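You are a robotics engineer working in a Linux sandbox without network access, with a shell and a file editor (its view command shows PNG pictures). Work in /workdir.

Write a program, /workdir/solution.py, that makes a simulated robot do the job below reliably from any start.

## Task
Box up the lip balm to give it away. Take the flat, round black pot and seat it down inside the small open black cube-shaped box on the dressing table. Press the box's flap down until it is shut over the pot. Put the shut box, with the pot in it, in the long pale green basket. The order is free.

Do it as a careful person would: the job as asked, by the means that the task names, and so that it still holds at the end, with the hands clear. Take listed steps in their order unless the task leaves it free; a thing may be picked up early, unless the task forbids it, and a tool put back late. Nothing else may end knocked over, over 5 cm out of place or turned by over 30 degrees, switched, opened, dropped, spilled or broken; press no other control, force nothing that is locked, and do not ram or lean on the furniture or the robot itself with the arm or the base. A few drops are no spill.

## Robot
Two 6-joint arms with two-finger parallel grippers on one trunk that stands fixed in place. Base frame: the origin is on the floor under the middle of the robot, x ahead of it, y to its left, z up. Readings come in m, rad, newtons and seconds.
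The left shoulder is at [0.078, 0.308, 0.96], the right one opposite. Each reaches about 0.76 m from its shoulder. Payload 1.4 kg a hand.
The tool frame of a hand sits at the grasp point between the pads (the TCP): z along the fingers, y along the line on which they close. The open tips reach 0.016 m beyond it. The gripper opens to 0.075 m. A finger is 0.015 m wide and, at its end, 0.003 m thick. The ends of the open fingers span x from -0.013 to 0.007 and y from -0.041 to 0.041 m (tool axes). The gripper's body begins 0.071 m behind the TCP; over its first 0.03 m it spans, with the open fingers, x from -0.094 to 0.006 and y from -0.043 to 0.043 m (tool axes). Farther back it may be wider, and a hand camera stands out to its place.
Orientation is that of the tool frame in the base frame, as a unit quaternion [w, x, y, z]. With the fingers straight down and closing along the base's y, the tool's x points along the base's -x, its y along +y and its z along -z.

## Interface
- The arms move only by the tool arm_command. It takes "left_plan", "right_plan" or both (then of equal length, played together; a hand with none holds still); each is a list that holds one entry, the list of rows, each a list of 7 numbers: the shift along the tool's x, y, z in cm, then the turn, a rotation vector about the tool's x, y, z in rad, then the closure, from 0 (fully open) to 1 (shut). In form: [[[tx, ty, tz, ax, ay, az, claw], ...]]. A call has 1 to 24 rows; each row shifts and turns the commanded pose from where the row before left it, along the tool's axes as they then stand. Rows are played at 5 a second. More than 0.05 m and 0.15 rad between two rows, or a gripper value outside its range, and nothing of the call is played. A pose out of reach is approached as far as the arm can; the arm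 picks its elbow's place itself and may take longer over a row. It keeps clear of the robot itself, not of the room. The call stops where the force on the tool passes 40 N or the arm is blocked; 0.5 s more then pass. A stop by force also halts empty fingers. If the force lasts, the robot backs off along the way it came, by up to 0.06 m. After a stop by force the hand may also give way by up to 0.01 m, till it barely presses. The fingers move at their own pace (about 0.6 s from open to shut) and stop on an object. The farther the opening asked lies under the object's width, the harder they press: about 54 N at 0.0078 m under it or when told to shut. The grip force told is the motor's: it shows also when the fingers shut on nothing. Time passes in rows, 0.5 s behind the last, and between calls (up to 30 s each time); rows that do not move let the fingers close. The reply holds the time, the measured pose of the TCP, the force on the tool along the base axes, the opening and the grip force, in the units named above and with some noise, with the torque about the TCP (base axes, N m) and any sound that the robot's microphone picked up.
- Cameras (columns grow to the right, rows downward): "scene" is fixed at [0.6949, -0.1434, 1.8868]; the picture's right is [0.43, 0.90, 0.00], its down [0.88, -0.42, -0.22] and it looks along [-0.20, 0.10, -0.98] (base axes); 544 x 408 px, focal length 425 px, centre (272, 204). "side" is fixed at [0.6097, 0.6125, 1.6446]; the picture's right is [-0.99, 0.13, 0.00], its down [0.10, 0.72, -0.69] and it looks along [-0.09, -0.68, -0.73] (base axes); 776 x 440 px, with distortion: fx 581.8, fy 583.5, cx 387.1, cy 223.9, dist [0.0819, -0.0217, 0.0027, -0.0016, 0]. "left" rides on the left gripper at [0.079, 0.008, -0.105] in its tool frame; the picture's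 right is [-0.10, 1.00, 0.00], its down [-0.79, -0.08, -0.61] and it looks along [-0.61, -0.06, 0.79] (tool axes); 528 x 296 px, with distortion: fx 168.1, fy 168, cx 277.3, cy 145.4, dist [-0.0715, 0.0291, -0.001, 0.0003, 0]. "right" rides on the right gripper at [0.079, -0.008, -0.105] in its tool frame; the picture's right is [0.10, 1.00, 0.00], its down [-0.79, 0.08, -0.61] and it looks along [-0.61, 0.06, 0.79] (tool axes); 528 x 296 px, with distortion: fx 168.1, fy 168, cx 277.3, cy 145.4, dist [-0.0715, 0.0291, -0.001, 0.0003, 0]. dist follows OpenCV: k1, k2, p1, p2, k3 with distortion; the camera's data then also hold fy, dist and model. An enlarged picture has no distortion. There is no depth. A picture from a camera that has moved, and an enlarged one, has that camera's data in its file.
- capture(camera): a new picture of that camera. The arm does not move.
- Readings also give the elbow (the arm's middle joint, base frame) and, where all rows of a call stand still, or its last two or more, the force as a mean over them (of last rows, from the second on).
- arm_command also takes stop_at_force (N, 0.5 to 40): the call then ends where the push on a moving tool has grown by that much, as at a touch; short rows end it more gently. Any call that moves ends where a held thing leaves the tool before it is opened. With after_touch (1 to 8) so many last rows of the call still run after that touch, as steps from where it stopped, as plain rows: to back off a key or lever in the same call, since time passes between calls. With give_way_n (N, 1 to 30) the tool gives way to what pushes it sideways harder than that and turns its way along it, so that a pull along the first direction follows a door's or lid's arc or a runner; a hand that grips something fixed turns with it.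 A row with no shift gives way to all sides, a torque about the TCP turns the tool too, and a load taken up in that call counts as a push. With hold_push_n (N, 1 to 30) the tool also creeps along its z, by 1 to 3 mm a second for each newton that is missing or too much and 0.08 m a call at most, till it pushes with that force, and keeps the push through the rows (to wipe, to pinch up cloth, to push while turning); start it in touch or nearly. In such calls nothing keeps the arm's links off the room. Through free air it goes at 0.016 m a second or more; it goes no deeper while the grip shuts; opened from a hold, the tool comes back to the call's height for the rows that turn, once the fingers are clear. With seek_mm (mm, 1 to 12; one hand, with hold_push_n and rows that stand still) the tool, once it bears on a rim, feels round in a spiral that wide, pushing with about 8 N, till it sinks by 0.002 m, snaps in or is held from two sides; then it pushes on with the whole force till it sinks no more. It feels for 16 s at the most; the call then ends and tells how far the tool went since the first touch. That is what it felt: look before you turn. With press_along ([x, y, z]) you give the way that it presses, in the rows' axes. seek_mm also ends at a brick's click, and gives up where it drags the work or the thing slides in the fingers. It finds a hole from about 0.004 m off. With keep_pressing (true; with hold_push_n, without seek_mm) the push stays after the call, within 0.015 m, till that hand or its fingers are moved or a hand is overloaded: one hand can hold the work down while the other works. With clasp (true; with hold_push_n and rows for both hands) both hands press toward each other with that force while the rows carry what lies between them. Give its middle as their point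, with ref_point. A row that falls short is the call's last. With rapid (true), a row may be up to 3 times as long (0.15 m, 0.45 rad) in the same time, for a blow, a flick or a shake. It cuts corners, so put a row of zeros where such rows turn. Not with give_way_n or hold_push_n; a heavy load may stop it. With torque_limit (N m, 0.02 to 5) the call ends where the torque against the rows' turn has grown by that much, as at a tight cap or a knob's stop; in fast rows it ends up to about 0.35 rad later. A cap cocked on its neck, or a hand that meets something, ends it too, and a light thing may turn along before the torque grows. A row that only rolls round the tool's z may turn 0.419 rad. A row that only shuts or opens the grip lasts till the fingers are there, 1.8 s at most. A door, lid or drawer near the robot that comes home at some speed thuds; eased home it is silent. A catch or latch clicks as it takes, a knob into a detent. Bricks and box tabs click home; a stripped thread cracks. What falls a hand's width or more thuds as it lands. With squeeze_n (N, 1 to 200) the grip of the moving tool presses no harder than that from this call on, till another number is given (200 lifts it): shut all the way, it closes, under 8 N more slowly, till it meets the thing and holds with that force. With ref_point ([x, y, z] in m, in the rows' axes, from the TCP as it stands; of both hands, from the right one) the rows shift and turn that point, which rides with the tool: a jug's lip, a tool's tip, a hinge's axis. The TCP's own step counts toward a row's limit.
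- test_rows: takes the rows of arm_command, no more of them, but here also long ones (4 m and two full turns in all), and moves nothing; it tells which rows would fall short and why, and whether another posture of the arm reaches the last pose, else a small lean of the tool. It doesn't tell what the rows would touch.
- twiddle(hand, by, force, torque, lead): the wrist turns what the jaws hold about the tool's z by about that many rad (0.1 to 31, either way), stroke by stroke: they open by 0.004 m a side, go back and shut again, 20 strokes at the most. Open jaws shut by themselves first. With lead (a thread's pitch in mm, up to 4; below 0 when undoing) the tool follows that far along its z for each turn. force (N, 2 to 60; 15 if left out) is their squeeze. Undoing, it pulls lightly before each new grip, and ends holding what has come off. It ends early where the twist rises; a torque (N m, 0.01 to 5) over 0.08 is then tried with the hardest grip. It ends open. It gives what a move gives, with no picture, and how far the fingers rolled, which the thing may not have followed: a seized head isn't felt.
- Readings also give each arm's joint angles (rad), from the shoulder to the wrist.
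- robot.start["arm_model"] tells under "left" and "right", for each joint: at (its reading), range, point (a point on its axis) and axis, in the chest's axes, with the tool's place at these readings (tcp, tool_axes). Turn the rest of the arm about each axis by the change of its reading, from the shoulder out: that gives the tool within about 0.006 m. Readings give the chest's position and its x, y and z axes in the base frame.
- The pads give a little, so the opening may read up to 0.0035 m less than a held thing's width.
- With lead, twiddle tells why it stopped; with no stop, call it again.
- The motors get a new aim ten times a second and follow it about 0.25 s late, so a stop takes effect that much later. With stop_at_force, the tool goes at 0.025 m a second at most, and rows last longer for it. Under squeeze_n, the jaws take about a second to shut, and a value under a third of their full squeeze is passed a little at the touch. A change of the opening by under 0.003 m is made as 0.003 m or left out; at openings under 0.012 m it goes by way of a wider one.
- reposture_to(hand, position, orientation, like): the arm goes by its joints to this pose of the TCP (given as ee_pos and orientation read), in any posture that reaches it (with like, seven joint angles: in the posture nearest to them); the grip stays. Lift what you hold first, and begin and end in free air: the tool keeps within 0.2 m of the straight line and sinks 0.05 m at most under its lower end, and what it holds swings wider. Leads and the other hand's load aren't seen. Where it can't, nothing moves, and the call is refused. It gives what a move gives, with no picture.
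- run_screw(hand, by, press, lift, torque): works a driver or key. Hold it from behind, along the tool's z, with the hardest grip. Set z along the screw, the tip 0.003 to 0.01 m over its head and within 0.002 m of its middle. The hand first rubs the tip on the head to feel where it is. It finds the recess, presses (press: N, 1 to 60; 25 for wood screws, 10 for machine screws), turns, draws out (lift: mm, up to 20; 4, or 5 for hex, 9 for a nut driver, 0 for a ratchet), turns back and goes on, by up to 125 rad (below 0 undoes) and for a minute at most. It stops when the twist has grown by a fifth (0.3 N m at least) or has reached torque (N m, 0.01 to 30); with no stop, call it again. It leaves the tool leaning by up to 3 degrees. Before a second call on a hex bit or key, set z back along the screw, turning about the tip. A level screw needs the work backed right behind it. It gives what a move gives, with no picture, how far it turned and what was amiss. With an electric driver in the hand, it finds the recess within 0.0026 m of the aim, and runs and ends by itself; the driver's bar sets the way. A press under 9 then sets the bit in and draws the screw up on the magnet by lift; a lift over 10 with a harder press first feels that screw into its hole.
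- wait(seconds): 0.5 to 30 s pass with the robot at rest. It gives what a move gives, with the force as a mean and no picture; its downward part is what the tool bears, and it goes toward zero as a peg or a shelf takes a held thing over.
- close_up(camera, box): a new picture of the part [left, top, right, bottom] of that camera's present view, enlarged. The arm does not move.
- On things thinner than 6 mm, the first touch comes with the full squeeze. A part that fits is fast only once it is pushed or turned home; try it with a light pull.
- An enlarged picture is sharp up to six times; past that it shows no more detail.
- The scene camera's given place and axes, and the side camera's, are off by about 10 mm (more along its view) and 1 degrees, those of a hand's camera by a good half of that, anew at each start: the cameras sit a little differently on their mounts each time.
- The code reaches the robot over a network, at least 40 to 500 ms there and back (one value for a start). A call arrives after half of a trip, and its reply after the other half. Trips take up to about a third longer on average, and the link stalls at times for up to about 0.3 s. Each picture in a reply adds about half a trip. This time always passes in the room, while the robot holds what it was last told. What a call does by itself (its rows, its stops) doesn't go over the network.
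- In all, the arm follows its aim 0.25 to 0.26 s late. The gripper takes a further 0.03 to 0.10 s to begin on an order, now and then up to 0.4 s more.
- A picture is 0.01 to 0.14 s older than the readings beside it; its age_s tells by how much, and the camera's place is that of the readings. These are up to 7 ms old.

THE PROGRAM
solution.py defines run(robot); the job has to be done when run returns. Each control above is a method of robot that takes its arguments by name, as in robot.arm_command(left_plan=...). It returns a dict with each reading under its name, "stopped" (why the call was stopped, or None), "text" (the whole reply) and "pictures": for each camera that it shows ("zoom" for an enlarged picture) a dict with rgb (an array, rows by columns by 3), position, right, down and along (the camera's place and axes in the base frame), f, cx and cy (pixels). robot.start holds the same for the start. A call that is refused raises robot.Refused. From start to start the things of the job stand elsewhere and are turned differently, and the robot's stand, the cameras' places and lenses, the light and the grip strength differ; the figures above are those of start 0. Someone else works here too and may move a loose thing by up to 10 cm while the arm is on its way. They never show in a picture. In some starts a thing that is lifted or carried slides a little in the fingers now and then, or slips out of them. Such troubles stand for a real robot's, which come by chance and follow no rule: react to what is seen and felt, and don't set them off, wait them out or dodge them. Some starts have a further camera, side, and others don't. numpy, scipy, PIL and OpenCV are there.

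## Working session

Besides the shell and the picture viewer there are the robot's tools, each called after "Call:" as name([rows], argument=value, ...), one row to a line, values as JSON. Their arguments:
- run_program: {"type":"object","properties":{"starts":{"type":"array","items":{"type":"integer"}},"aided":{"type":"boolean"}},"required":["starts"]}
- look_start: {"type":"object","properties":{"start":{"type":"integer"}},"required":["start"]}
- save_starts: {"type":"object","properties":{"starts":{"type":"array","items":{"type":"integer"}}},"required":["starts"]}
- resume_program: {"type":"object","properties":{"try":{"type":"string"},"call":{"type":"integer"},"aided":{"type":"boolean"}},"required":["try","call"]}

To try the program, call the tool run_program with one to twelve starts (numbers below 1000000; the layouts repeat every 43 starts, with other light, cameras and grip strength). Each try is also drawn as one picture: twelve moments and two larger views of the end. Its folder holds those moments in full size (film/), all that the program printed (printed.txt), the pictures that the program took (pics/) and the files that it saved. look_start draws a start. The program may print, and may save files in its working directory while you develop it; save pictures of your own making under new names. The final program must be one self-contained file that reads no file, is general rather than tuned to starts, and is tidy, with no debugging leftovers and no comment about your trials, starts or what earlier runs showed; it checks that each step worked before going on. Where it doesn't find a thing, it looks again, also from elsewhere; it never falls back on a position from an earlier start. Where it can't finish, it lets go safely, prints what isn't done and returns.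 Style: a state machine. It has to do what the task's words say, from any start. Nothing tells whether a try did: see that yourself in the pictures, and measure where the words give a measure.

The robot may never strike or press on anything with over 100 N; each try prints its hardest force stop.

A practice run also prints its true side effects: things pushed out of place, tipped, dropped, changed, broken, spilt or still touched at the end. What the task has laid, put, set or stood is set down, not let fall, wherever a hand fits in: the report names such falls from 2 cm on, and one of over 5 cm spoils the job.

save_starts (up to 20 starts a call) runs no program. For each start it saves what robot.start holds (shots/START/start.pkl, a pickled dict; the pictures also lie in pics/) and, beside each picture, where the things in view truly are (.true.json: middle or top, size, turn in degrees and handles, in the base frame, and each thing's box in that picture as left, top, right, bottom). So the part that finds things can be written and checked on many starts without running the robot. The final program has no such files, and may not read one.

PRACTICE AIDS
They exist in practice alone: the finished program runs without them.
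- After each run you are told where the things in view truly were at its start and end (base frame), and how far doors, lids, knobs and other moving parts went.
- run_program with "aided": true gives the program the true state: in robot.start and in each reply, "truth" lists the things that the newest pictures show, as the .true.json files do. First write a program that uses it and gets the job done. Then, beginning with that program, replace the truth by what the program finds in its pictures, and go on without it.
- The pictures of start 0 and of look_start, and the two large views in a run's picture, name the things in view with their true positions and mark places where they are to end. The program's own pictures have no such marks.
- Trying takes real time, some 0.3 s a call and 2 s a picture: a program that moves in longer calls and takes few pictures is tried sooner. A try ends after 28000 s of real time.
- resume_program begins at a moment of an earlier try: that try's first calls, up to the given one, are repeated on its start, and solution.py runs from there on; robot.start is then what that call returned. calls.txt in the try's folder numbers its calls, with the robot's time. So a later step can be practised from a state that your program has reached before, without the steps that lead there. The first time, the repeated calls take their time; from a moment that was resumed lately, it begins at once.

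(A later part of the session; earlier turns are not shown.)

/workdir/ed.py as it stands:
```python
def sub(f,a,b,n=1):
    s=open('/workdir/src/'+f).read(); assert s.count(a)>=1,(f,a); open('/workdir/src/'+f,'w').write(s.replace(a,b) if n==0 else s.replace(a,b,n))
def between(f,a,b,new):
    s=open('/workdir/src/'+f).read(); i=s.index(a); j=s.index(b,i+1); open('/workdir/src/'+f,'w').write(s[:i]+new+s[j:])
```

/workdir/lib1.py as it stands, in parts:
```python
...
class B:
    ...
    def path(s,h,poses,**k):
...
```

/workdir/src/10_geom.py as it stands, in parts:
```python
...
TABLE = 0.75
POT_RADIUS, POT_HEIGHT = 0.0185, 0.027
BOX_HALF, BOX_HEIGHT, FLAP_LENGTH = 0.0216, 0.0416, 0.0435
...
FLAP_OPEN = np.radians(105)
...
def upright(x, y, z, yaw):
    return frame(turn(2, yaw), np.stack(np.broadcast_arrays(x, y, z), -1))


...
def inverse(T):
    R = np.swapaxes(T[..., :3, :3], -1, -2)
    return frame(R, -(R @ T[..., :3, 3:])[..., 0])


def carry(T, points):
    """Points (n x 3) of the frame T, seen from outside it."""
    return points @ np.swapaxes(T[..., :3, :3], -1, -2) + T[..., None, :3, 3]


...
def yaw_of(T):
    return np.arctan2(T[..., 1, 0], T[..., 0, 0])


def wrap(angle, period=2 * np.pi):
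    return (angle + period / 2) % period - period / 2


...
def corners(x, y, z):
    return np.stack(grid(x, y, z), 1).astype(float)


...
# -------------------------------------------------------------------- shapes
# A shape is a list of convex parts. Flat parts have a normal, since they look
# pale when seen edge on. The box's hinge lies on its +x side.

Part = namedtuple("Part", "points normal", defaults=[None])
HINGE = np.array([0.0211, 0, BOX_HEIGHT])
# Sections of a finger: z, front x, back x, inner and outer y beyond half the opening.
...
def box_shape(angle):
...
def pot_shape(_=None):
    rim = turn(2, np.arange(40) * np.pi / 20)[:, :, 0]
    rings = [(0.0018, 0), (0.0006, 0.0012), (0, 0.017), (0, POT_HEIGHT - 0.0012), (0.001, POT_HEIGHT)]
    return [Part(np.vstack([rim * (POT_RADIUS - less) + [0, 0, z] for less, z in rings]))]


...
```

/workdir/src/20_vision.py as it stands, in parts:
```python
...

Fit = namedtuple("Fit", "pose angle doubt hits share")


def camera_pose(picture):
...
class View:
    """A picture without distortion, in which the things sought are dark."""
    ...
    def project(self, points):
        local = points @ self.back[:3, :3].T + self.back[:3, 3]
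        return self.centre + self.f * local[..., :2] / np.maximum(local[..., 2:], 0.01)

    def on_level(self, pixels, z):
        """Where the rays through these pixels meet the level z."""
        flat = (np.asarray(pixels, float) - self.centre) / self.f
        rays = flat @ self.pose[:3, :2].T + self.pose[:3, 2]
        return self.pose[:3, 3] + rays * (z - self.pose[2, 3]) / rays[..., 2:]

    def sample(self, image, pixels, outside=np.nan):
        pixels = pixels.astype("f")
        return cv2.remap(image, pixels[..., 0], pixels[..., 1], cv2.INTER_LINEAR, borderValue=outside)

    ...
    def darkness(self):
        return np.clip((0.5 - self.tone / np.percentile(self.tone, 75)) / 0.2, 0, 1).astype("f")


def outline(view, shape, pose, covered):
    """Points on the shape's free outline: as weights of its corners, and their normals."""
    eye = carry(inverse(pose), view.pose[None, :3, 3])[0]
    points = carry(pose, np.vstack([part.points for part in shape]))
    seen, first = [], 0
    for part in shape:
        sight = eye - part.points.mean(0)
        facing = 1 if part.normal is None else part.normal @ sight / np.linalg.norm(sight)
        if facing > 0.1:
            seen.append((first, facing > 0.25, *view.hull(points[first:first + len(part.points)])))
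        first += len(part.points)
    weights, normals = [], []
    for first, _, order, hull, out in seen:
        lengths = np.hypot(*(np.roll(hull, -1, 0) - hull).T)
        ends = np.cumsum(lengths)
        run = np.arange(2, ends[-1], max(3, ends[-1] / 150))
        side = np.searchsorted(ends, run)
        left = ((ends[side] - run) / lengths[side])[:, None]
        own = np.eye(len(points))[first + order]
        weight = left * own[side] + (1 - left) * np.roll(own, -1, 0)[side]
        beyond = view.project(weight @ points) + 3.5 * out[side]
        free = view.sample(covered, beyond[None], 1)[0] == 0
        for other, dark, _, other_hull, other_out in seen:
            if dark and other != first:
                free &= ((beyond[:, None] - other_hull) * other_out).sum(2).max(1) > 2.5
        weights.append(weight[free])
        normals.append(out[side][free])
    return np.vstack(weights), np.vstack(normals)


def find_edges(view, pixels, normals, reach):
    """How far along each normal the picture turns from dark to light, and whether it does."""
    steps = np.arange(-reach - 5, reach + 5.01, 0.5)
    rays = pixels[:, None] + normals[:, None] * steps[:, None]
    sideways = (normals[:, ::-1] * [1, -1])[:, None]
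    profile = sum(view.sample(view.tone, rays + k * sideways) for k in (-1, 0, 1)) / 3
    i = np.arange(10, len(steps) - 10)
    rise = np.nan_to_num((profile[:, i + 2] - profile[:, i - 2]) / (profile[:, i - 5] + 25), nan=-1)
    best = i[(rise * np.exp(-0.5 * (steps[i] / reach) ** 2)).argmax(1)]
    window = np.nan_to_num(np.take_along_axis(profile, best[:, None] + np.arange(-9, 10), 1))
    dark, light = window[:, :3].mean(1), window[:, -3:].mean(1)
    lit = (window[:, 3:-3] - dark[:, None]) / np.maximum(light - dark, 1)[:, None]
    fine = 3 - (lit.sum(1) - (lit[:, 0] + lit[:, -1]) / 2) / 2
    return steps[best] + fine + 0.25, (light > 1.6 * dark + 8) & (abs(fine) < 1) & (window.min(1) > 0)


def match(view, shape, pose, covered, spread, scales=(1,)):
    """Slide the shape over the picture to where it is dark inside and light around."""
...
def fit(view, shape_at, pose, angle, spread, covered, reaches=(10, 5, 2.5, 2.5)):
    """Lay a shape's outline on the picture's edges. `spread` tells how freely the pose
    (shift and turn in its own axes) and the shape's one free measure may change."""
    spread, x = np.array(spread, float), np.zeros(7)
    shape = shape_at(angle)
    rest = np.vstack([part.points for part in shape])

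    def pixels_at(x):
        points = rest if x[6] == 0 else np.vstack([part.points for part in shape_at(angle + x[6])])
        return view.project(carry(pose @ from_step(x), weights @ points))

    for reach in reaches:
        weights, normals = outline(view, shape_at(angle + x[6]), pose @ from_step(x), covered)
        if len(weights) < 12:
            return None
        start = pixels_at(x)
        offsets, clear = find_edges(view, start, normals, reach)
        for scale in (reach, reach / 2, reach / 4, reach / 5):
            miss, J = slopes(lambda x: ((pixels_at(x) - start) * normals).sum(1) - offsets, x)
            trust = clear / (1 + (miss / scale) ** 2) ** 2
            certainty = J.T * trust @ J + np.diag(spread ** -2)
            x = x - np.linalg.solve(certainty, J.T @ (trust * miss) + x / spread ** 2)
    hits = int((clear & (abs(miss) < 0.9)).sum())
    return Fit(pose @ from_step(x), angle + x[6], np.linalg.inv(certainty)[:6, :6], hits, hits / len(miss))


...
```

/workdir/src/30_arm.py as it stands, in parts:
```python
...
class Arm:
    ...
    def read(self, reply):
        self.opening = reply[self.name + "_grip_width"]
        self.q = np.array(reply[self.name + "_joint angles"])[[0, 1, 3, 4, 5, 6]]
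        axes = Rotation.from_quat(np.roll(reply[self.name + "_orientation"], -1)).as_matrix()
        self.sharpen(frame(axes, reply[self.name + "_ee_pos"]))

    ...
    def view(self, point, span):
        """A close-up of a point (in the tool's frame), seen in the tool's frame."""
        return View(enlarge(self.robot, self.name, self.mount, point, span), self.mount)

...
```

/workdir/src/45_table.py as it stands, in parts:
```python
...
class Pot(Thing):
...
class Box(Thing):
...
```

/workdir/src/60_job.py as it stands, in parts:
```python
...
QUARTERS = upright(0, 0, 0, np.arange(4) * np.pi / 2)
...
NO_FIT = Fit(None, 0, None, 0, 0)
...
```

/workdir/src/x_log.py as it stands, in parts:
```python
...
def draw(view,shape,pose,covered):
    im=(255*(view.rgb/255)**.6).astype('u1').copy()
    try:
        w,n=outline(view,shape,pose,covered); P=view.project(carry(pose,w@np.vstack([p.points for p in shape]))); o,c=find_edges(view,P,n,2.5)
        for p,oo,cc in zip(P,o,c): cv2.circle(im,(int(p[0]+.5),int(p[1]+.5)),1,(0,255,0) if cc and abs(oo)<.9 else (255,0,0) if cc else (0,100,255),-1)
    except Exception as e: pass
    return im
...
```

```bash
cd /workdir && cat > ds.py <<'EOF'
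# dataset of logged views
import pickle,glob,cv2,numpy as np
def load(S,pat):
    for d in sorted(glob.glob(f'/workdir/runs/{pat}')):
        try: L=pickle.load(open(d+'/log.pkl','rb'))
        except Exception: continue
        for e in L:
            if 'jpg' in e:
                e['run']=d.split('/')[-1]
                e['view']=lambda e=e:S.View(dict(rgb=cv2.imdecode(e['jpg'],1),f=e['f'],cx=e['c'][0],cy=e['c'][1]),e['pose'])
                yield e
EOF
cat > t_lid.py <<'EOF'
import sys; sys.path.insert(0,'.')
exec(''.join(open('src/'+f).read() for f in ('10_geom.py','20_vision.py')))
import ds,types
S=types.SimpleNamespace(View=View)
R={}
for e in ds.load(S,'01[45]_*'):
    if not e['fit'] or e['fit'][4]<.45 or not (e['tag'].endswith('box') or e['tag']=='scene'): continue
    if e['tag']=='scene' and e['fit'][1]==0: continue
    T=e['truth']; 
    if 'lip balm box flap' not in T: continue
    fl=T['lip balm box flap']['now']; inb='lip balm pot' in T and np.linalg.norm(np.array(T['lip balm pot']['centre'])-T['lip balm box']['centre'])<.012
    v=e['view'](); P=e['fit'][0]; g=np.linspace(-1,1,15)
    top=v.sample(v.tone,v.project(carry(P,corners(g*.018,g*.018,[BOX_HEIGHT])))[None])[0]
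    mid=v.sample(v.tone,v.project(carry(P,corners(g*.005,g*.005,[BOX_HEIGHT])))[None])[0]
    L=np.percentile(v.tone,75)
    k=('scene' if e['tag']=='scene' else 'hand','shut' if fl<5 else 'full' if inb else 'empty')
    R.setdefault(k,[]).append([np.nanpercentile(top,10)/L,np.nanpercentile(top,50)/L,np.nanpercentile(top,75)/L,np.nanpercentile(mid,97)/L,np.nanpercentile(mid,97)/np.nanmedian(top),np.nanpercentile(top,75)/np.nanpercentile(top,10)])
np.set_printoptions(precision=2,suppress=True,linewidth=200)
for k in sorted(R): a=np.array(R[k]); print(k,len(a),'\n min',np.nanmin(a,0),'\n med',np.nanmedian(a,0),'\n max',np.nanmax(a,0))
EOF
python3 t_lid.py 2>&1 | grep -v Warn
```

```text
('hand', 'empty') 152 
 min [0.   0.   0.01 0.01 1.02 1.13] 
 med [0.01 0.02 0.03 0.04 1.85 5.85] 
 max [  0.11   0.16   0.25   0.37  27.97 124.97]
('hand', 'full') 12 
 min [0.   0.01 0.06 0.07 2.07 6.65] 
 med [ 0.01  0.03  0.1   0.11  4.47 17.93] 
 max [ 0.01  0.04  0.13  0.14 10.65 41.54]
('hand', 'shut') 199 
 min [0.07 0.09 0.1  0.62 2.5  1.13] 
 med [0.12 0.14 0.15 0.82 5.9  1.27] 
 max [0.28 0.32 0.35 0.94 9.68 1.8 ]
('scene', 'empty') 72 
 min [0.   0.01 0.02 0.02 1.3  2.15] 
 med [0.01 0.03 0.04 0.05 1.67 3.55] 
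 max [ 0.08  0.3   0.31  0.39  2.43 19.48]
('scene', 'full') 6 
 min [ 0.    0.1   0.12  0.14  1.2  12.05] 
 med [ 0.01  0.15  0.2   0.22  1.3  37.31] 
 max [ 0.01  0.2   0.24  0.25  1.49 63.02]
('scene', 'shut') 35 
 min [0.06 0.06 0.07 0.38 1.27 1.13] 
 med [0.09 0.1  0.1  0.91 9.48 1.17] 
 max [ 0.21  0.47  0.7   1.12 17.19  3.75]
```

```bash
cd /workdir && sed -n '/SEAT_POT/,/let_go/p' runs/015_start3/out.txt | cut -c1-130 | head -48; sed -n '/MOVE_BOX/,/SURVEY/p' runs/015_start3/out.txt | cut -c1-130 | head -12;  grep -A1 "cal " runs/015_start*/out.txt | grep cal | cut -c1-120
```

```text
SEAT_POT t=117 real=125 
  over_box p36 sw-0 hinge rel 6
    #18 l box 0.85 hits 157 fl 105 sd [0.4 0.2 0.4]
      miss [ 2.4 -7.5 -3.5  0.2  0.5 -1.6] yaw -29
    #19 held 0.97 0.97 0.97 0.83 0.70 hits 67 fl 0 sd [0.6 0.2 0.3]
      slid [-0.3  0.2 -0.   0.  -0.1 -0. ] tip [ 4.1 -0.7 16.5] pitch 36 w 35.8 pot=([0.554, -0.039, 0.856], -114.0, 4) box=([0.55
  over_box p36 sw0 hinge rel 5
    #20 l box 0.67 hits 105 fl 105 sd [0.5 0.2 0.3]
      miss [ 0.6 -0.5  2.3 -0.5  3.7 -0.1] yaw -30
      settle False [-0.5  0.1 -2.2] calls 2
    #21 l box 0.76 hits 111 fl 106 sd [0.6 0.3 0.3]
      miss [ 4.6  0.4  1.3  0.  -6.4  0.8] yaw -30
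      settle False [-0.5  0.6 -1.6] calls 1
    #22 l box 0.80 hits 119 fl 106 sd [0.5 0.3 0.3]
      miss [ 2.8 -0.5 -0.3  0.1 -5.  -0.2] yaw -29
      settle True [-0.8  0.4 -1.6] calls 0
      dip 15.1 lead 19 [-0.2 -0.3 41.4] False
      dip 6.9 lead 24 [ 0.2 -0.5 41.1] False
      dip 6.3 lead 29 [ 1.5 -1.  41.1] False
      dip 6.3 lead 29 [ 2.7 -1.5 40.7] False
    #23 l box 0.74 hits 103 fl 106 sd [0.6 0.2 0.3]
      lowered False [-3.6 -0.2 45.2] box moved [ 6.6 -1.4 -4.9  0.1  1.8 -1. ] pot=([0.562, -0.049, 0.802], -115.0, 3) box=([0.561
    #24 l box 0.82 hits 146 fl 106 sd [0.5 0.2 0.4]
      miss [ 3.3 -0.3 -3.7  0.1  1.  -2.3] yaw -29
    #25 held 0.94 0.95 0.95 0.68 0.95 hits 63 fl 0 sd [0.7 0.3 0.5]
      slid [ 0.3 -0.2 -0.1 -0.3  0.3 -0. ] tip [ 3.7 -0.6 16.6] pitch 37 w 35.8 pot=([0.557, -0.045, 0.851], -115.0, 5) box=([0.55
  over_box p37 sw0 hinge rel 4
    #26 l box 0.81 hits 148 fl 106 sd [0.5 0.2 0.4]
      miss [ 0.5 -1.1 -0.2 -0.2  0.  -0.1] yaw -31
    #27 held 0.86 0.73 0.79 0.58 0.55 hits 55 fl 0 sd [0.6 0.2 0.3]
      slid [-0.1  0.3 -0.   1.   0.  -0. ] tip [ 3.8 -0.6 16.7] pitch 37 w 35.8 pot=([0.559, -0.046, 0.849], -114.0, 5) box=([0.55
  over_box p37 sw-0 hinge rel 4
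    #28 l box 0.72 hits 119 fl 108 sd [0.5 0.2 0.3]
      miss [-0.7  3.   3.1  0.  -3.4  1.8] yaw -31
      settle False [-0.2  0.2  0.1] calls 3
    #29 l box 0.72 hits 106 fl 108 sd [0.6 0.2 0.3]
      miss [ 2.8 -1.3 -3.6 -0.2  2.3 -0.9] yaw -30
      settle False [-0.6  0.1  1. ] calls 3
    #30 l box 0.74 hits 108 fl 108 sd [0.6 0.2 0.3]
      miss [ 3.4 -0.2 -0.2 -0.2  2.  -1. ] yaw -30
      settle False [-0.4  0.2  1.2] calls 1
    #31 l box 0.73 hits 109 fl 108 sd [0.6 0.2 0.3]
      miss [ 2.9  0.2 -0.1 -0.3  2.1 -0.7] yaw -31
      settle False [-0.1 -0.2  0.6] calls 2
    #32 l box 0.74 hits 109 fl 108 sd [0.6 0.2 0.3]
      miss [ 3.6  0.7  0.2 -0.2  1.6 -0.8] yaw -32
      settle False [-0.6 -0.2  0.5] calls 3
    #33 l box 0.82 hits 124 fl 107 sd [0.6 0.2 0.3]
MOVE_BOX t=34 real=42 right 3.3 w=0.0432
    #9 r box 0.96 hits 187 fl 106 sd [0.4 0.2 0.3]
      miss [-0.4  1.4  1.5 -0.1  1.4 -0.9] yaw 58
  take box p40 sw28 tip [ 0.  0. 18.]
    #10 r box 0.92 hits 184 fl 106 sd [0.4 0.2 0.2]
      miss [ 3.2  0.3  1.3 -0.1 -0.  -0.5] yaw 58
      settle True [-1.2  0.4  0.8] calls 0
    #11 held 0.98 0.96 0.78 0.96 0.50 hits 95 fl 105 sd [0.5 0.3 0.4]
      slid [ 8.9  0.7 -1.   0.2 -3.3 -0.5] tip [-8.6 -0.6 19.8] pitch 36 w 39.6 pot=([0.63, 0.2, 0.764], -90.0, 0) box=([0.591, 0.
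  set_down [555. -40. 750.] p36 sw-58 cost 2.8 tilt 0
  let_go at [555.9 -41.  751.2] in box [-0.  -0.   1.2]
SURVEY t=79 real=81 
runs/015_start0/out.txt:    #4 cal right 0.80 0.81 0.81 0.81 0.80 hits 195 fl 0 sd [0.6 0.3 0.2]
runs/015_start0/out.txt:    #6 cal left 0.94 0.29 0.94 0.94 0.94 hits 192 fl 0 sd [0.6 0.5 0.2]
runs/015_start1/out.txt:    #3 cal right 0.23 0.93 0.93 0.93 0.93 hits 208 fl 0 sd [0.6 0.3 0.2]
runs/015_start1/out.txt:    #5 cal left 0.42 0.90 0.90 0.90 0.90 hits 212 fl 0 sd [0.6 0.4 0.2]
runs/015_start2/out.txt:    #4 cal right 0.51 0.77 0.77 0.77 0.77 hits 190 fl 0 sd [0.7 0.4 0.2]
runs/015_start2/out.txt:    #6 cal left 0.85 0.85 0.85 0.85 0.85 hits 212 fl 0 sd [0.6 0.3 0.2]
runs/015_start3/out.txt:    #3 cal left 0.86 0.86 0.86 0.86 0.86 hits 204 fl 0 sd [0.6 0.4 0.2]
runs/015_start3/out.txt:    #5 cal right 0.35 0.88 0.88 0.88 0.75 hits 180 fl 0 sd [0.7 0.5 0.2]
runs/015_start5/out.txt:    #3 cal right 0.40 0.83 0.83 0.83 0.83 hits 198 fl 0 sd [0.6 0.4 0.2]
runs/015_start5/out.txt:    #5 cal left 0.89 0.89 0.89 0.89 0.89 hits 220 fl 0 sd [0.6 0.3 0.1]
runs/015_start6/out.txt:    #3 cal left 0.24 0.95 0.95 0.95 0.95 hits 214 fl 0 sd [0.6 0.4 0.2]
runs/015_start6/out.txt:    #5 cal right 0.88 0.88 0.88 0.88 0.08 hits 218 fl 0 sd [0.6 0.3 0.2]
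runs/015_start7/out.txt:    #3 cal right 0.35 0.73 0.73 0.73 0.73 hits 189 fl 0 sd [0.7 0.4 0.2]
runs/015_start7/out.txt:    #5 cal left 0.93 0.93 0.93 0.93 0.93 hits 218 fl 0 sd [0.7 0.3 0.2]
runs/015_start8/out.txt:    #3 cal right 0.80 0.80 0.80 0.80 0.09 hits 198 fl 0 sd [0.7 0.3 0.2]
runs/015_start8/out.txt:    #5 cal left 0.84 0.84 0.84 0.84 0.73 hits 213 fl 0 sd [0.6 0.3 0.1]
```

View /workdir/runs/015_start3/m0.jpg

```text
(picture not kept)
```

```bash
cd /workdir && cat > t_w.py <<'EOF'
exec(''.join(open('src/'+f).read() for f in ('10_geom.py','20_vision.py')))
import ds,types,sys
S=types.SimpleNamespace(View=View)
np.set_printoptions(precision=2,suppress=True,linewidth=200)
ims=[]; last=None
for e in ds.load(S,sys.argv[1]):
    if not e['fit'] or e['fit'][4]<.5 or not (e['tag'].endswith('box') or e['tag']=='held'): continue
    if e['tag']=='held' and e['fit'][1]==0: continue
    v=e['view'](); cov=np.unpackbits(e['cov'])[:v.tone.size].reshape(v.tone.shape); ang=e['fit'][1]
    if ang<1.7: continue
    def sh(d):
        s=box_shape(ang); return [Part(p.points*[1,1+d/.0432,1],p.normal) for p in s[:5]]+s[5:]
    F=fit(v,sh,e['fit'][0],0,[.005]*3+[.05,.05,.1,.003],cov,(5,5,2.5,2.5))
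    if e['run']!=last: print('\n',e['run'],end=': '); last=e['run']; k=0
    k+=1
    if k<14: print('#%d%s %.1f(%.2f)'%(e['n'],'H'*(e['tag']=='held'),F.angle*1000,F.share),end='  ')
    if e['run']=='015_start3' and e['n'] in(9,14,18): ims.append((255*(v.rgb/255)**.5).astype('u1')[:,130:400])
for e in ds.load(S,'015_start3'):
    if e['n'] in(7,12): v=e['view'](); h,w=v.tone.shape; ims.append(cv2.resize((255*(v.rgb/255)**.5).astype('u1')[h//2-74:h//2+74,w//2-74:w//2+74],(296,296)))
if len(ims)>2: cv2.imwrite('/tmp/a.png',np.hstack(ims)[...,::-1])
EOF
python3 t_w.py '01[45]_*'
```

```text
 014_start0: #5 0.1(1.00)  #7 0.2(0.97)  #10 0.0(1.00)  #11 -0.1(0.97)  #12H -0.3(1.00)  #15 0.0(0.77)  #20 -0.0(0.77)  #24 -0.1(0.99)  #26 -0.2(0.96)  #27 -0.2(1.00)  #28 -0.2(0.99)  #29 -0.2(0.98)  #31 0.5(1.00)  
 014_start4: #6 0.7(0.99)  #8 0.0(0.95)  #13 -0.1(0.97)  #17 -0.2(0.98)  #19 -0.1(0.99)  #20 -0.1(0.98)  #21 -0.2(1.00)  #22 -0.1(0.95)  #24 0.7(0.99)  #25 0.6(1.00)  
 015_start0: #5 0.0(1.00)  #7 0.2(0.97)  #10 0.0(0.99)  #11 -0.2(0.97)  #12H -0.6(0.96)  #15 -0.1(0.76)  #19 -0.1(0.99)  #21 -0.2(0.99)  #22 -0.3(1.00)  #23 -0.2(0.99)  #24 -0.3(0.98)  #26 0.4(1.00)  #27 -0.0(0.82)  
 015_start1: #4 0.4(0.99)  #6 -0.0(0.87)  #9 0.5(0.91)  #10 -0.3(0.83)  #11H -0.5(0.66)  #14 -0.8(0.78)  #19 -0.8(0.79)  #24 -0.8(0.80)  #29 -0.9(0.82)  #34 -0.8(0.81)  #39 -0.8(0.79)  #44 -0.8(0.80)  #49 -0.8(0.82)  
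 015_start2: #5 0.1(0.96)  #7 -0.1(0.97)  #10 0.1(0.97)  #11 -0.1(0.99)  #12H -0.1(0.97)  #16 -0.3(0.97)  #20 -0.7(0.98)  #22 -0.7(0.92)  #23 -0.8(0.95)  #24 -0.6(0.94)  #25 -0.6(0.95)  #27 -0.5(0.98)  #29 -0.7(0.93)  
 015_start3: #4 0.1(0.93)  #6 0.1(0.95)  #9 0.1(0.88)  #10 -0.2(0.93)  #11H -0.4(0.98)  #14 -1.9(0.98)  #18 -1.9(0.97)  #20 -2.0(0.96)  #21 -1.8(0.94)  #22 -1.8(0.99)  #23 -1.9(0.94)  #24 -1.8(0.98)  #26 -1.8(0.99)  
 015_start5: #4 0.4(0.98)  #6 -0.2(0.92)  #10 0.3(0.98)  #11 0.1(0.99)  #12H -0.3(0.95)  #16 0.3(0.88)  #22 0.4(0.87)  #28 0.3(0.87)  #34 0.3(0.88)  #40 0.3(0.88)  #46 0.3(0.87)  #52 0.3(0.87)  #58 0.3(0.88)  
 015_start6: #4 0.0(0.98)  #6 0.0(0.95)  #9 -0.1(0.98)  #10 -0.1(0.92)  #11H 0.0(0.93)  #14 0.1(0.97)  #19 -0.0(0.96)  #24 0.0(0.97)  #29 0.0(0.96)  #34 0.0(0.99)  #39 0.1(0.97)  #44 0.1(0.97)  #49 -0.0(0.97)  
 015_start7: #4 -0.0(0.97)  #6 0.6(0.98)  #11 -0.1(0.98)  #16 -0.2(0.97)  #17 0.8(0.82)  #22 -0.1(0.98)  #23 0.8(1.00)  #24H 1.1(0.96)  #28 0.1(1.00)  #32 0.1(0.99)  #34 -0.0(0.97)  #35 -0.1(0.95)  #36 -0.1(1.00)  
 015_start8: #4 -0.0(0.91)  #6 0.1(0.98)  #9 0.2(0.87)  #10 0.1(0.88)  #11H 0.3(0.85)  #14 0.0(1.00)  #18 0.4(0.99)  #19 0.3(0.72)  #22 0.3(0.99)  #26 0.3(1.00)  #30 0.3(1.00)  #34 0.3(0.99)  #38 0.3(1.00)  
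```

View /tmp/a.png

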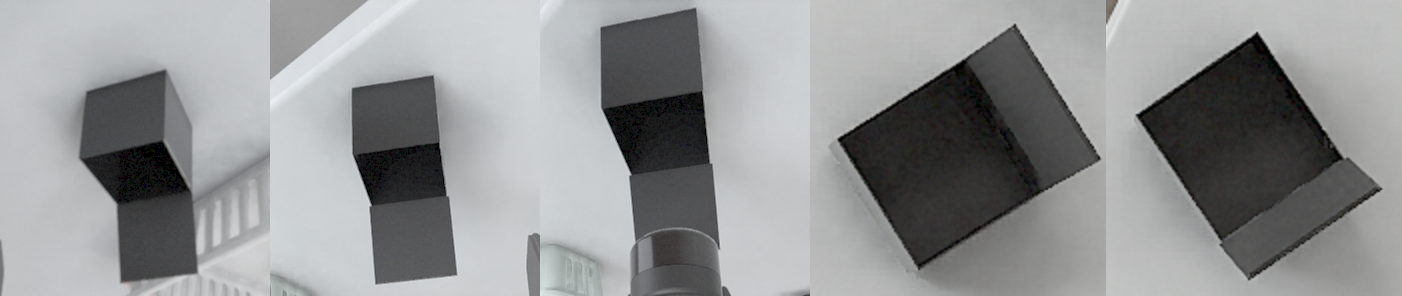

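```bash
cd /workdir && cp -r src src_015 && python3 - <<'EOF'
from ed import *
G,V='10_geom.py','20_vision.py'
sub(G,'''# A shape is a list of convex parts. Flat parts have a normal, since they look
# pale when seen edge on. The box's hinge lies on its +x side.

Part = namedtuple("Part", "points normal", defaults=[None])
''','''# A shape is a list of convex parts. Glossy faces look pale when seen at a glancing angle,
# so flat parts have a normal and round ones an axis. The box's hinge lies on its +x side.

Part = namedtuple("Part", "points normal axis", defaults=[None, None])
UP = np.array([0, 0, 1.0])
''')
sub(G,'''    return [Part(np.vstack([rim * (POT_RADIUS - less) + [0, 0, z] for less, z in rings]))]''','''    rings = [rim * (POT_RADIUS - less) + z * UP for less, z in rings]
    return [Part(np.vstack(rings), axis=UP), Part(np.vstack(rings[-2:]))]''')
between(V,'def outline(','def find_edges','''def facing(part, eye):
    """How squarely a part faces an eye: 1 for full on, 0 for edge on."""
    sight = eye - part.points.mean(0)
    sight = sight / np.linalg.norm(sight)
    if part.axis is not None:
        return np.linalg.norm(np.cross(part.axis, sight))
    return 1 if part.normal is None else part.normal @ sight


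def outline(view, shape, pose, covered):
    """Points on the shape's free outline, as weights of its corners; their normals; and how many of
    them should show. A glancing part may look dark or pale, so its inner or its outer edge shows."""
    eye = carry(inverse(pose), view.pose[None, :3, 3])[0]
    points = carry(pose, np.vstack([part.points for part in shape]))
    firsts = np.cumsum([0] + [len(part.points) for part in shape])
    seen = [(first, facing(part, eye) > DARK_FACING, *view.hull(points[first:last]))
            for part, first, last in zip(shape, firsts, firsts[1:]) if facing(part, eye) > 0.1]
    weights, normals, due = [], [], 0
    for first, sure, order, hull, out in seen:
        lengths = np.hypot(*(np.roll(hull, -1, 0) - hull).T)
        ends = np.cumsum(lengths)
        run = np.arange(2, ends[-1], max(3, ends[-1] / 150))
        side = np.searchsorted(ends, run)
        left = ((ends[side] - run) / lengths[side])[:, None]
        own = np.eye(len(points))[first + order]
        weight = left * own[side] + (1 - left) * np.roll(own, -1, 0)[side]
        beyond = view.project(weight @ points) + 3.5 * out[side]
        free = view.sample(covered, beyond[None], 1)[0] == 0
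        for other, dark, _, other_hull, other_out in seen:
            if other != first:
                clear = ((beyond[:, None] - other_hull) * other_out).sum(2).max(1) > 2.5
                free, sure = (free & clear, sure) if dark else (free, sure & clear)
        weights.append(weight[free])
        normals.append(out[side][free])
        due += (free.sum() + (free & sure).sum()) / 2
    return np.vstack(weights), np.vstack(normals), due


''')
sub(V,'weights, normals = outline(','weights, normals, due = outline(')
sub(V,'hits, hits / len(miss))','hits, hits / due)')
sub(V,'(light > 1.6 * dark + 8)','(light > CONTRAST * dark + 8)')
sub(V,'''Fit = namedtuple("Fit", "pose angle doubt hits share")
''','''Fit = namedtuple("Fit", "pose angle doubt hits share")
DARK_FACING, CONTRAST = 0.45, 1.4
''')
sub('x_log.py','w,n=outline','w,n,_=outline')
EOF
cat > t_id.py <<'EOF'
import sys
exec(''.join(open('src/'+f).read() for f in ('10_geom.py','20_vision.py','30_arm.py','40_survey.py','45_table.py')))
DARK_FACING,CONTRAST=float(sys.argv[2]),float(sys.argv[3])
import ds,types
S=types.SimpleNamespace(View=View); QUARTERS=upright(0,0,0,np.arange(4)*np.pi/2); NO_FIT=Fit(None,0,None,0,0)
np.set_printoptions(precision=2,suppress=True,linewidth=200)
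R={}; seen=set()
for e in ds.load(S,sys.argv[1]):
    if e['tag']!='scene': continue
    v=e['view'](); h,w=v.tone.shape; spot=v.on_level([[w/2,h/2]],TABLE+.025)[0]-[0,0,.025]; T=e['truth']
    if 'lip balm box' not in T: continue
    d={k:np.linalg.norm(spot[:2]-T[k]['centre'][:2]) for k in('lip balm box','lip balm pot') if k in T}
    shut=T['lip balm box flap']['now']<5
    kind=('shut' if shut else 'box') if d['lip balm box']<.06 else 'pot' if d.get('lip balm pot',1)<.06 else 'other'
    key=(e['run'],kind,tuple(np.round(spot[:2]/.02)),d.get('lip balm pot',1)<.06)
    if key in seen: continue
    seen.add(key)
    ang=0 if shut else FLAP_OPEN; nothing=np.zeros(v.tone.shape,'u1'); turned=upright(*spot,np.radians(np.arange(0,360,15)))
    pose=max((match(v,box_shape(ang),g,nothing,.012) for g in turned),key=lambda m:m[0])[1]
    sides=[Box(None).fit(v,pose@q,ang,nothing,.012,.015) or NO_FIT for q in QUARTERS]; p=Pot(None).fit(v,turned[0],0,nothing,.012,.015) or NO_FIT
    b=max(sides,key=lambda f:f.share); ye=abs(np.degrees(wrap(yaw_of(b.pose)-np.radians(T['lip balm box']['yaw']+90),np.pi/2 if shut else 2*np.pi))) if b.hits else 99
    R.setdefault(kind,[]).append((b.share,p.share,ye))
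for k in R:
    a=np.array(R[k]); print(k,len(a),'box',np.sort(a[:,0])[[0,1,len(a)//2,-2,-1]],'pot',np.sort(a[:,1])[[0,1,len(a)//2,-2,-1]],'yawerr',np.sort(a[:,2])[-3:] if k in('box','shut') else '')
EOF
(python3 t_id.py '01[45]_*' .45 1.4 & python3 t_id.py '01[45]_*' .45 1.25 > /tmp/o2; wait; cat /tmp/o2)
```

```text
other 17 box [0.13 0.21 0.36 0.47 0.47] pot [0.06 0.07 0.15 0.27 0.28] yawerr 
box 28 box [0.76 0.85 1.14 1.28 1.45] pot [0.11 0.12 0.19 0.29 0.35] yawerr [ 1.22  1.26 91.5 ]
pot 10 box [0.08 0.09 0.1  0.12 0.12] pot [0.87 0.87 1.07 1.08 1.09] yawerr 
shut 14 box [0.26 0.81 1.05 1.34 1.35] pot [0.06 0.11 0.2  0.35 0.35] yawerr [ 1.03  1.07 12.62]
other 17 box [0.15 0.2  0.34 0.49 0.5 ] pot [0.06 0.07 0.13 0.28 0.29] yawerr 
box 28 box [0.85 0.86 1.16 1.28 1.45] pot [0.12 0.12 0.2  0.29 0.34] yawerr [ 1.18  1.22 91.5 ]
pot 10 box [0.07 0.09 0.15 0.16 0.22] pot [0.87 0.88 1.08 1.1  1.16] yawerr 
shut 14 box [0.26 0.81 1.05 1.38 1.38] pot [0.06 0.15 0.2  0.35 0.35] yawerr [ 1.03  1.07 12.53]
```

```bash
cd /workdir && cat > t_hand.py <<'EOF'
import sys
exec(''.join(open('src/'+f).read() for f in ('10_geom.py','20_vision.py','30_arm.py','40_survey.py','45_table.py')))
DARK_FACING,CONTRAST=float(sys.argv[2]),float(sys.argv[3])
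import ds,types
S=types.SimpleNamespace(View=View); NO_FIT=Fit(None,0,None,0,0)
np.set_printoptions(precision=2,suppress=True,linewidth=200)
R=[]; cnt={}
for e in ds.load(S,sys.argv[1]):
    if e['tag'][2:] not in('box','pot') or not e['fit'] or e['fit'][4]<.5: continue
    cnt[e['run']]=cnt.get(e['run'],0)+1
    if cnt[e['run']]>22 or len(e['guess'])>1: continue
    v=e['view'](); cov=np.unpackbits(e['cov'])[:v.tone.size].reshape(v.tone.shape); th=Box if 'box' in e['tag'] else Pot
    F=fit(v,th.shape_at,*e['guess'][0],[.016]*3+[.05,.05,*th.freedom],cov) or NO_FIT
    d=np.linalg.norm(carry(F.pose,np.array([[0,0,.04]]))-carry(e['fit'][0],np.array([[0,0,.04]])))*1000
    R.append((e['fit'][4],F.share,d))
    if d>1 or F.share<.7: print(e['run'],e['n'],np.array(R[-1]))
print(len(R),np.percentile(R,[0,5,50,95,100],axis=0).T)
EOF
python3 t_hand.py '01[45]_*' .45 1.4 & python3 - <<'EOF' > /tmp/o2
exec(''.join(open('/workdir/src/'+f).read() for f in ('10_geom.py','20_vision.py')))
import sys; sys.path.insert(0,'/workdir')
import ds,types
S=types.SimpleNamespace(View=View); o=[]
for pat in('014_start4','015_start0'):
    e=[e for e in ds.load(S,pat) if e['tag']=='scene'][-1]; v=e['view'](); print(np.percentile(v.tone,75), v.tone[v.tone.shape[0]//2,200:330:6].astype(int))
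    o+=[v.rgb,np.dstack([(v.darkness()*255).astype('u1')]*3)]
cv2.imwrite('/tmp/a.png',cv2.resize(np.hstack(o)[...,::-1],None,fx=.6,fy=.6))
EOF
wait; cat /tmp/o2
```

```text
014_start4 29 [0.76 0.9  1.82]
015_start1 6 [0.89 1.19 1.12]
015_start3 14 [0.7  0.7  0.02]
015_start3 20 [0.67 0.67 0.  ]
181 [[0.57 0.72 0.96 1.   1.  ]
 [0.67 0.77 0.97 1.17 1.3 ]
 [0.   0.   0.07 0.6  1.82]]
174.9856 [ 44  47  48  53  19  21  21  21  21  32  24  23  27  88 171  25  24  30
  20  20  22  18]
123.71953 [58 59 62 63 58 57 57 56 53  5  6  8  8  6 15 10 11 11 11 12 13  7]
```

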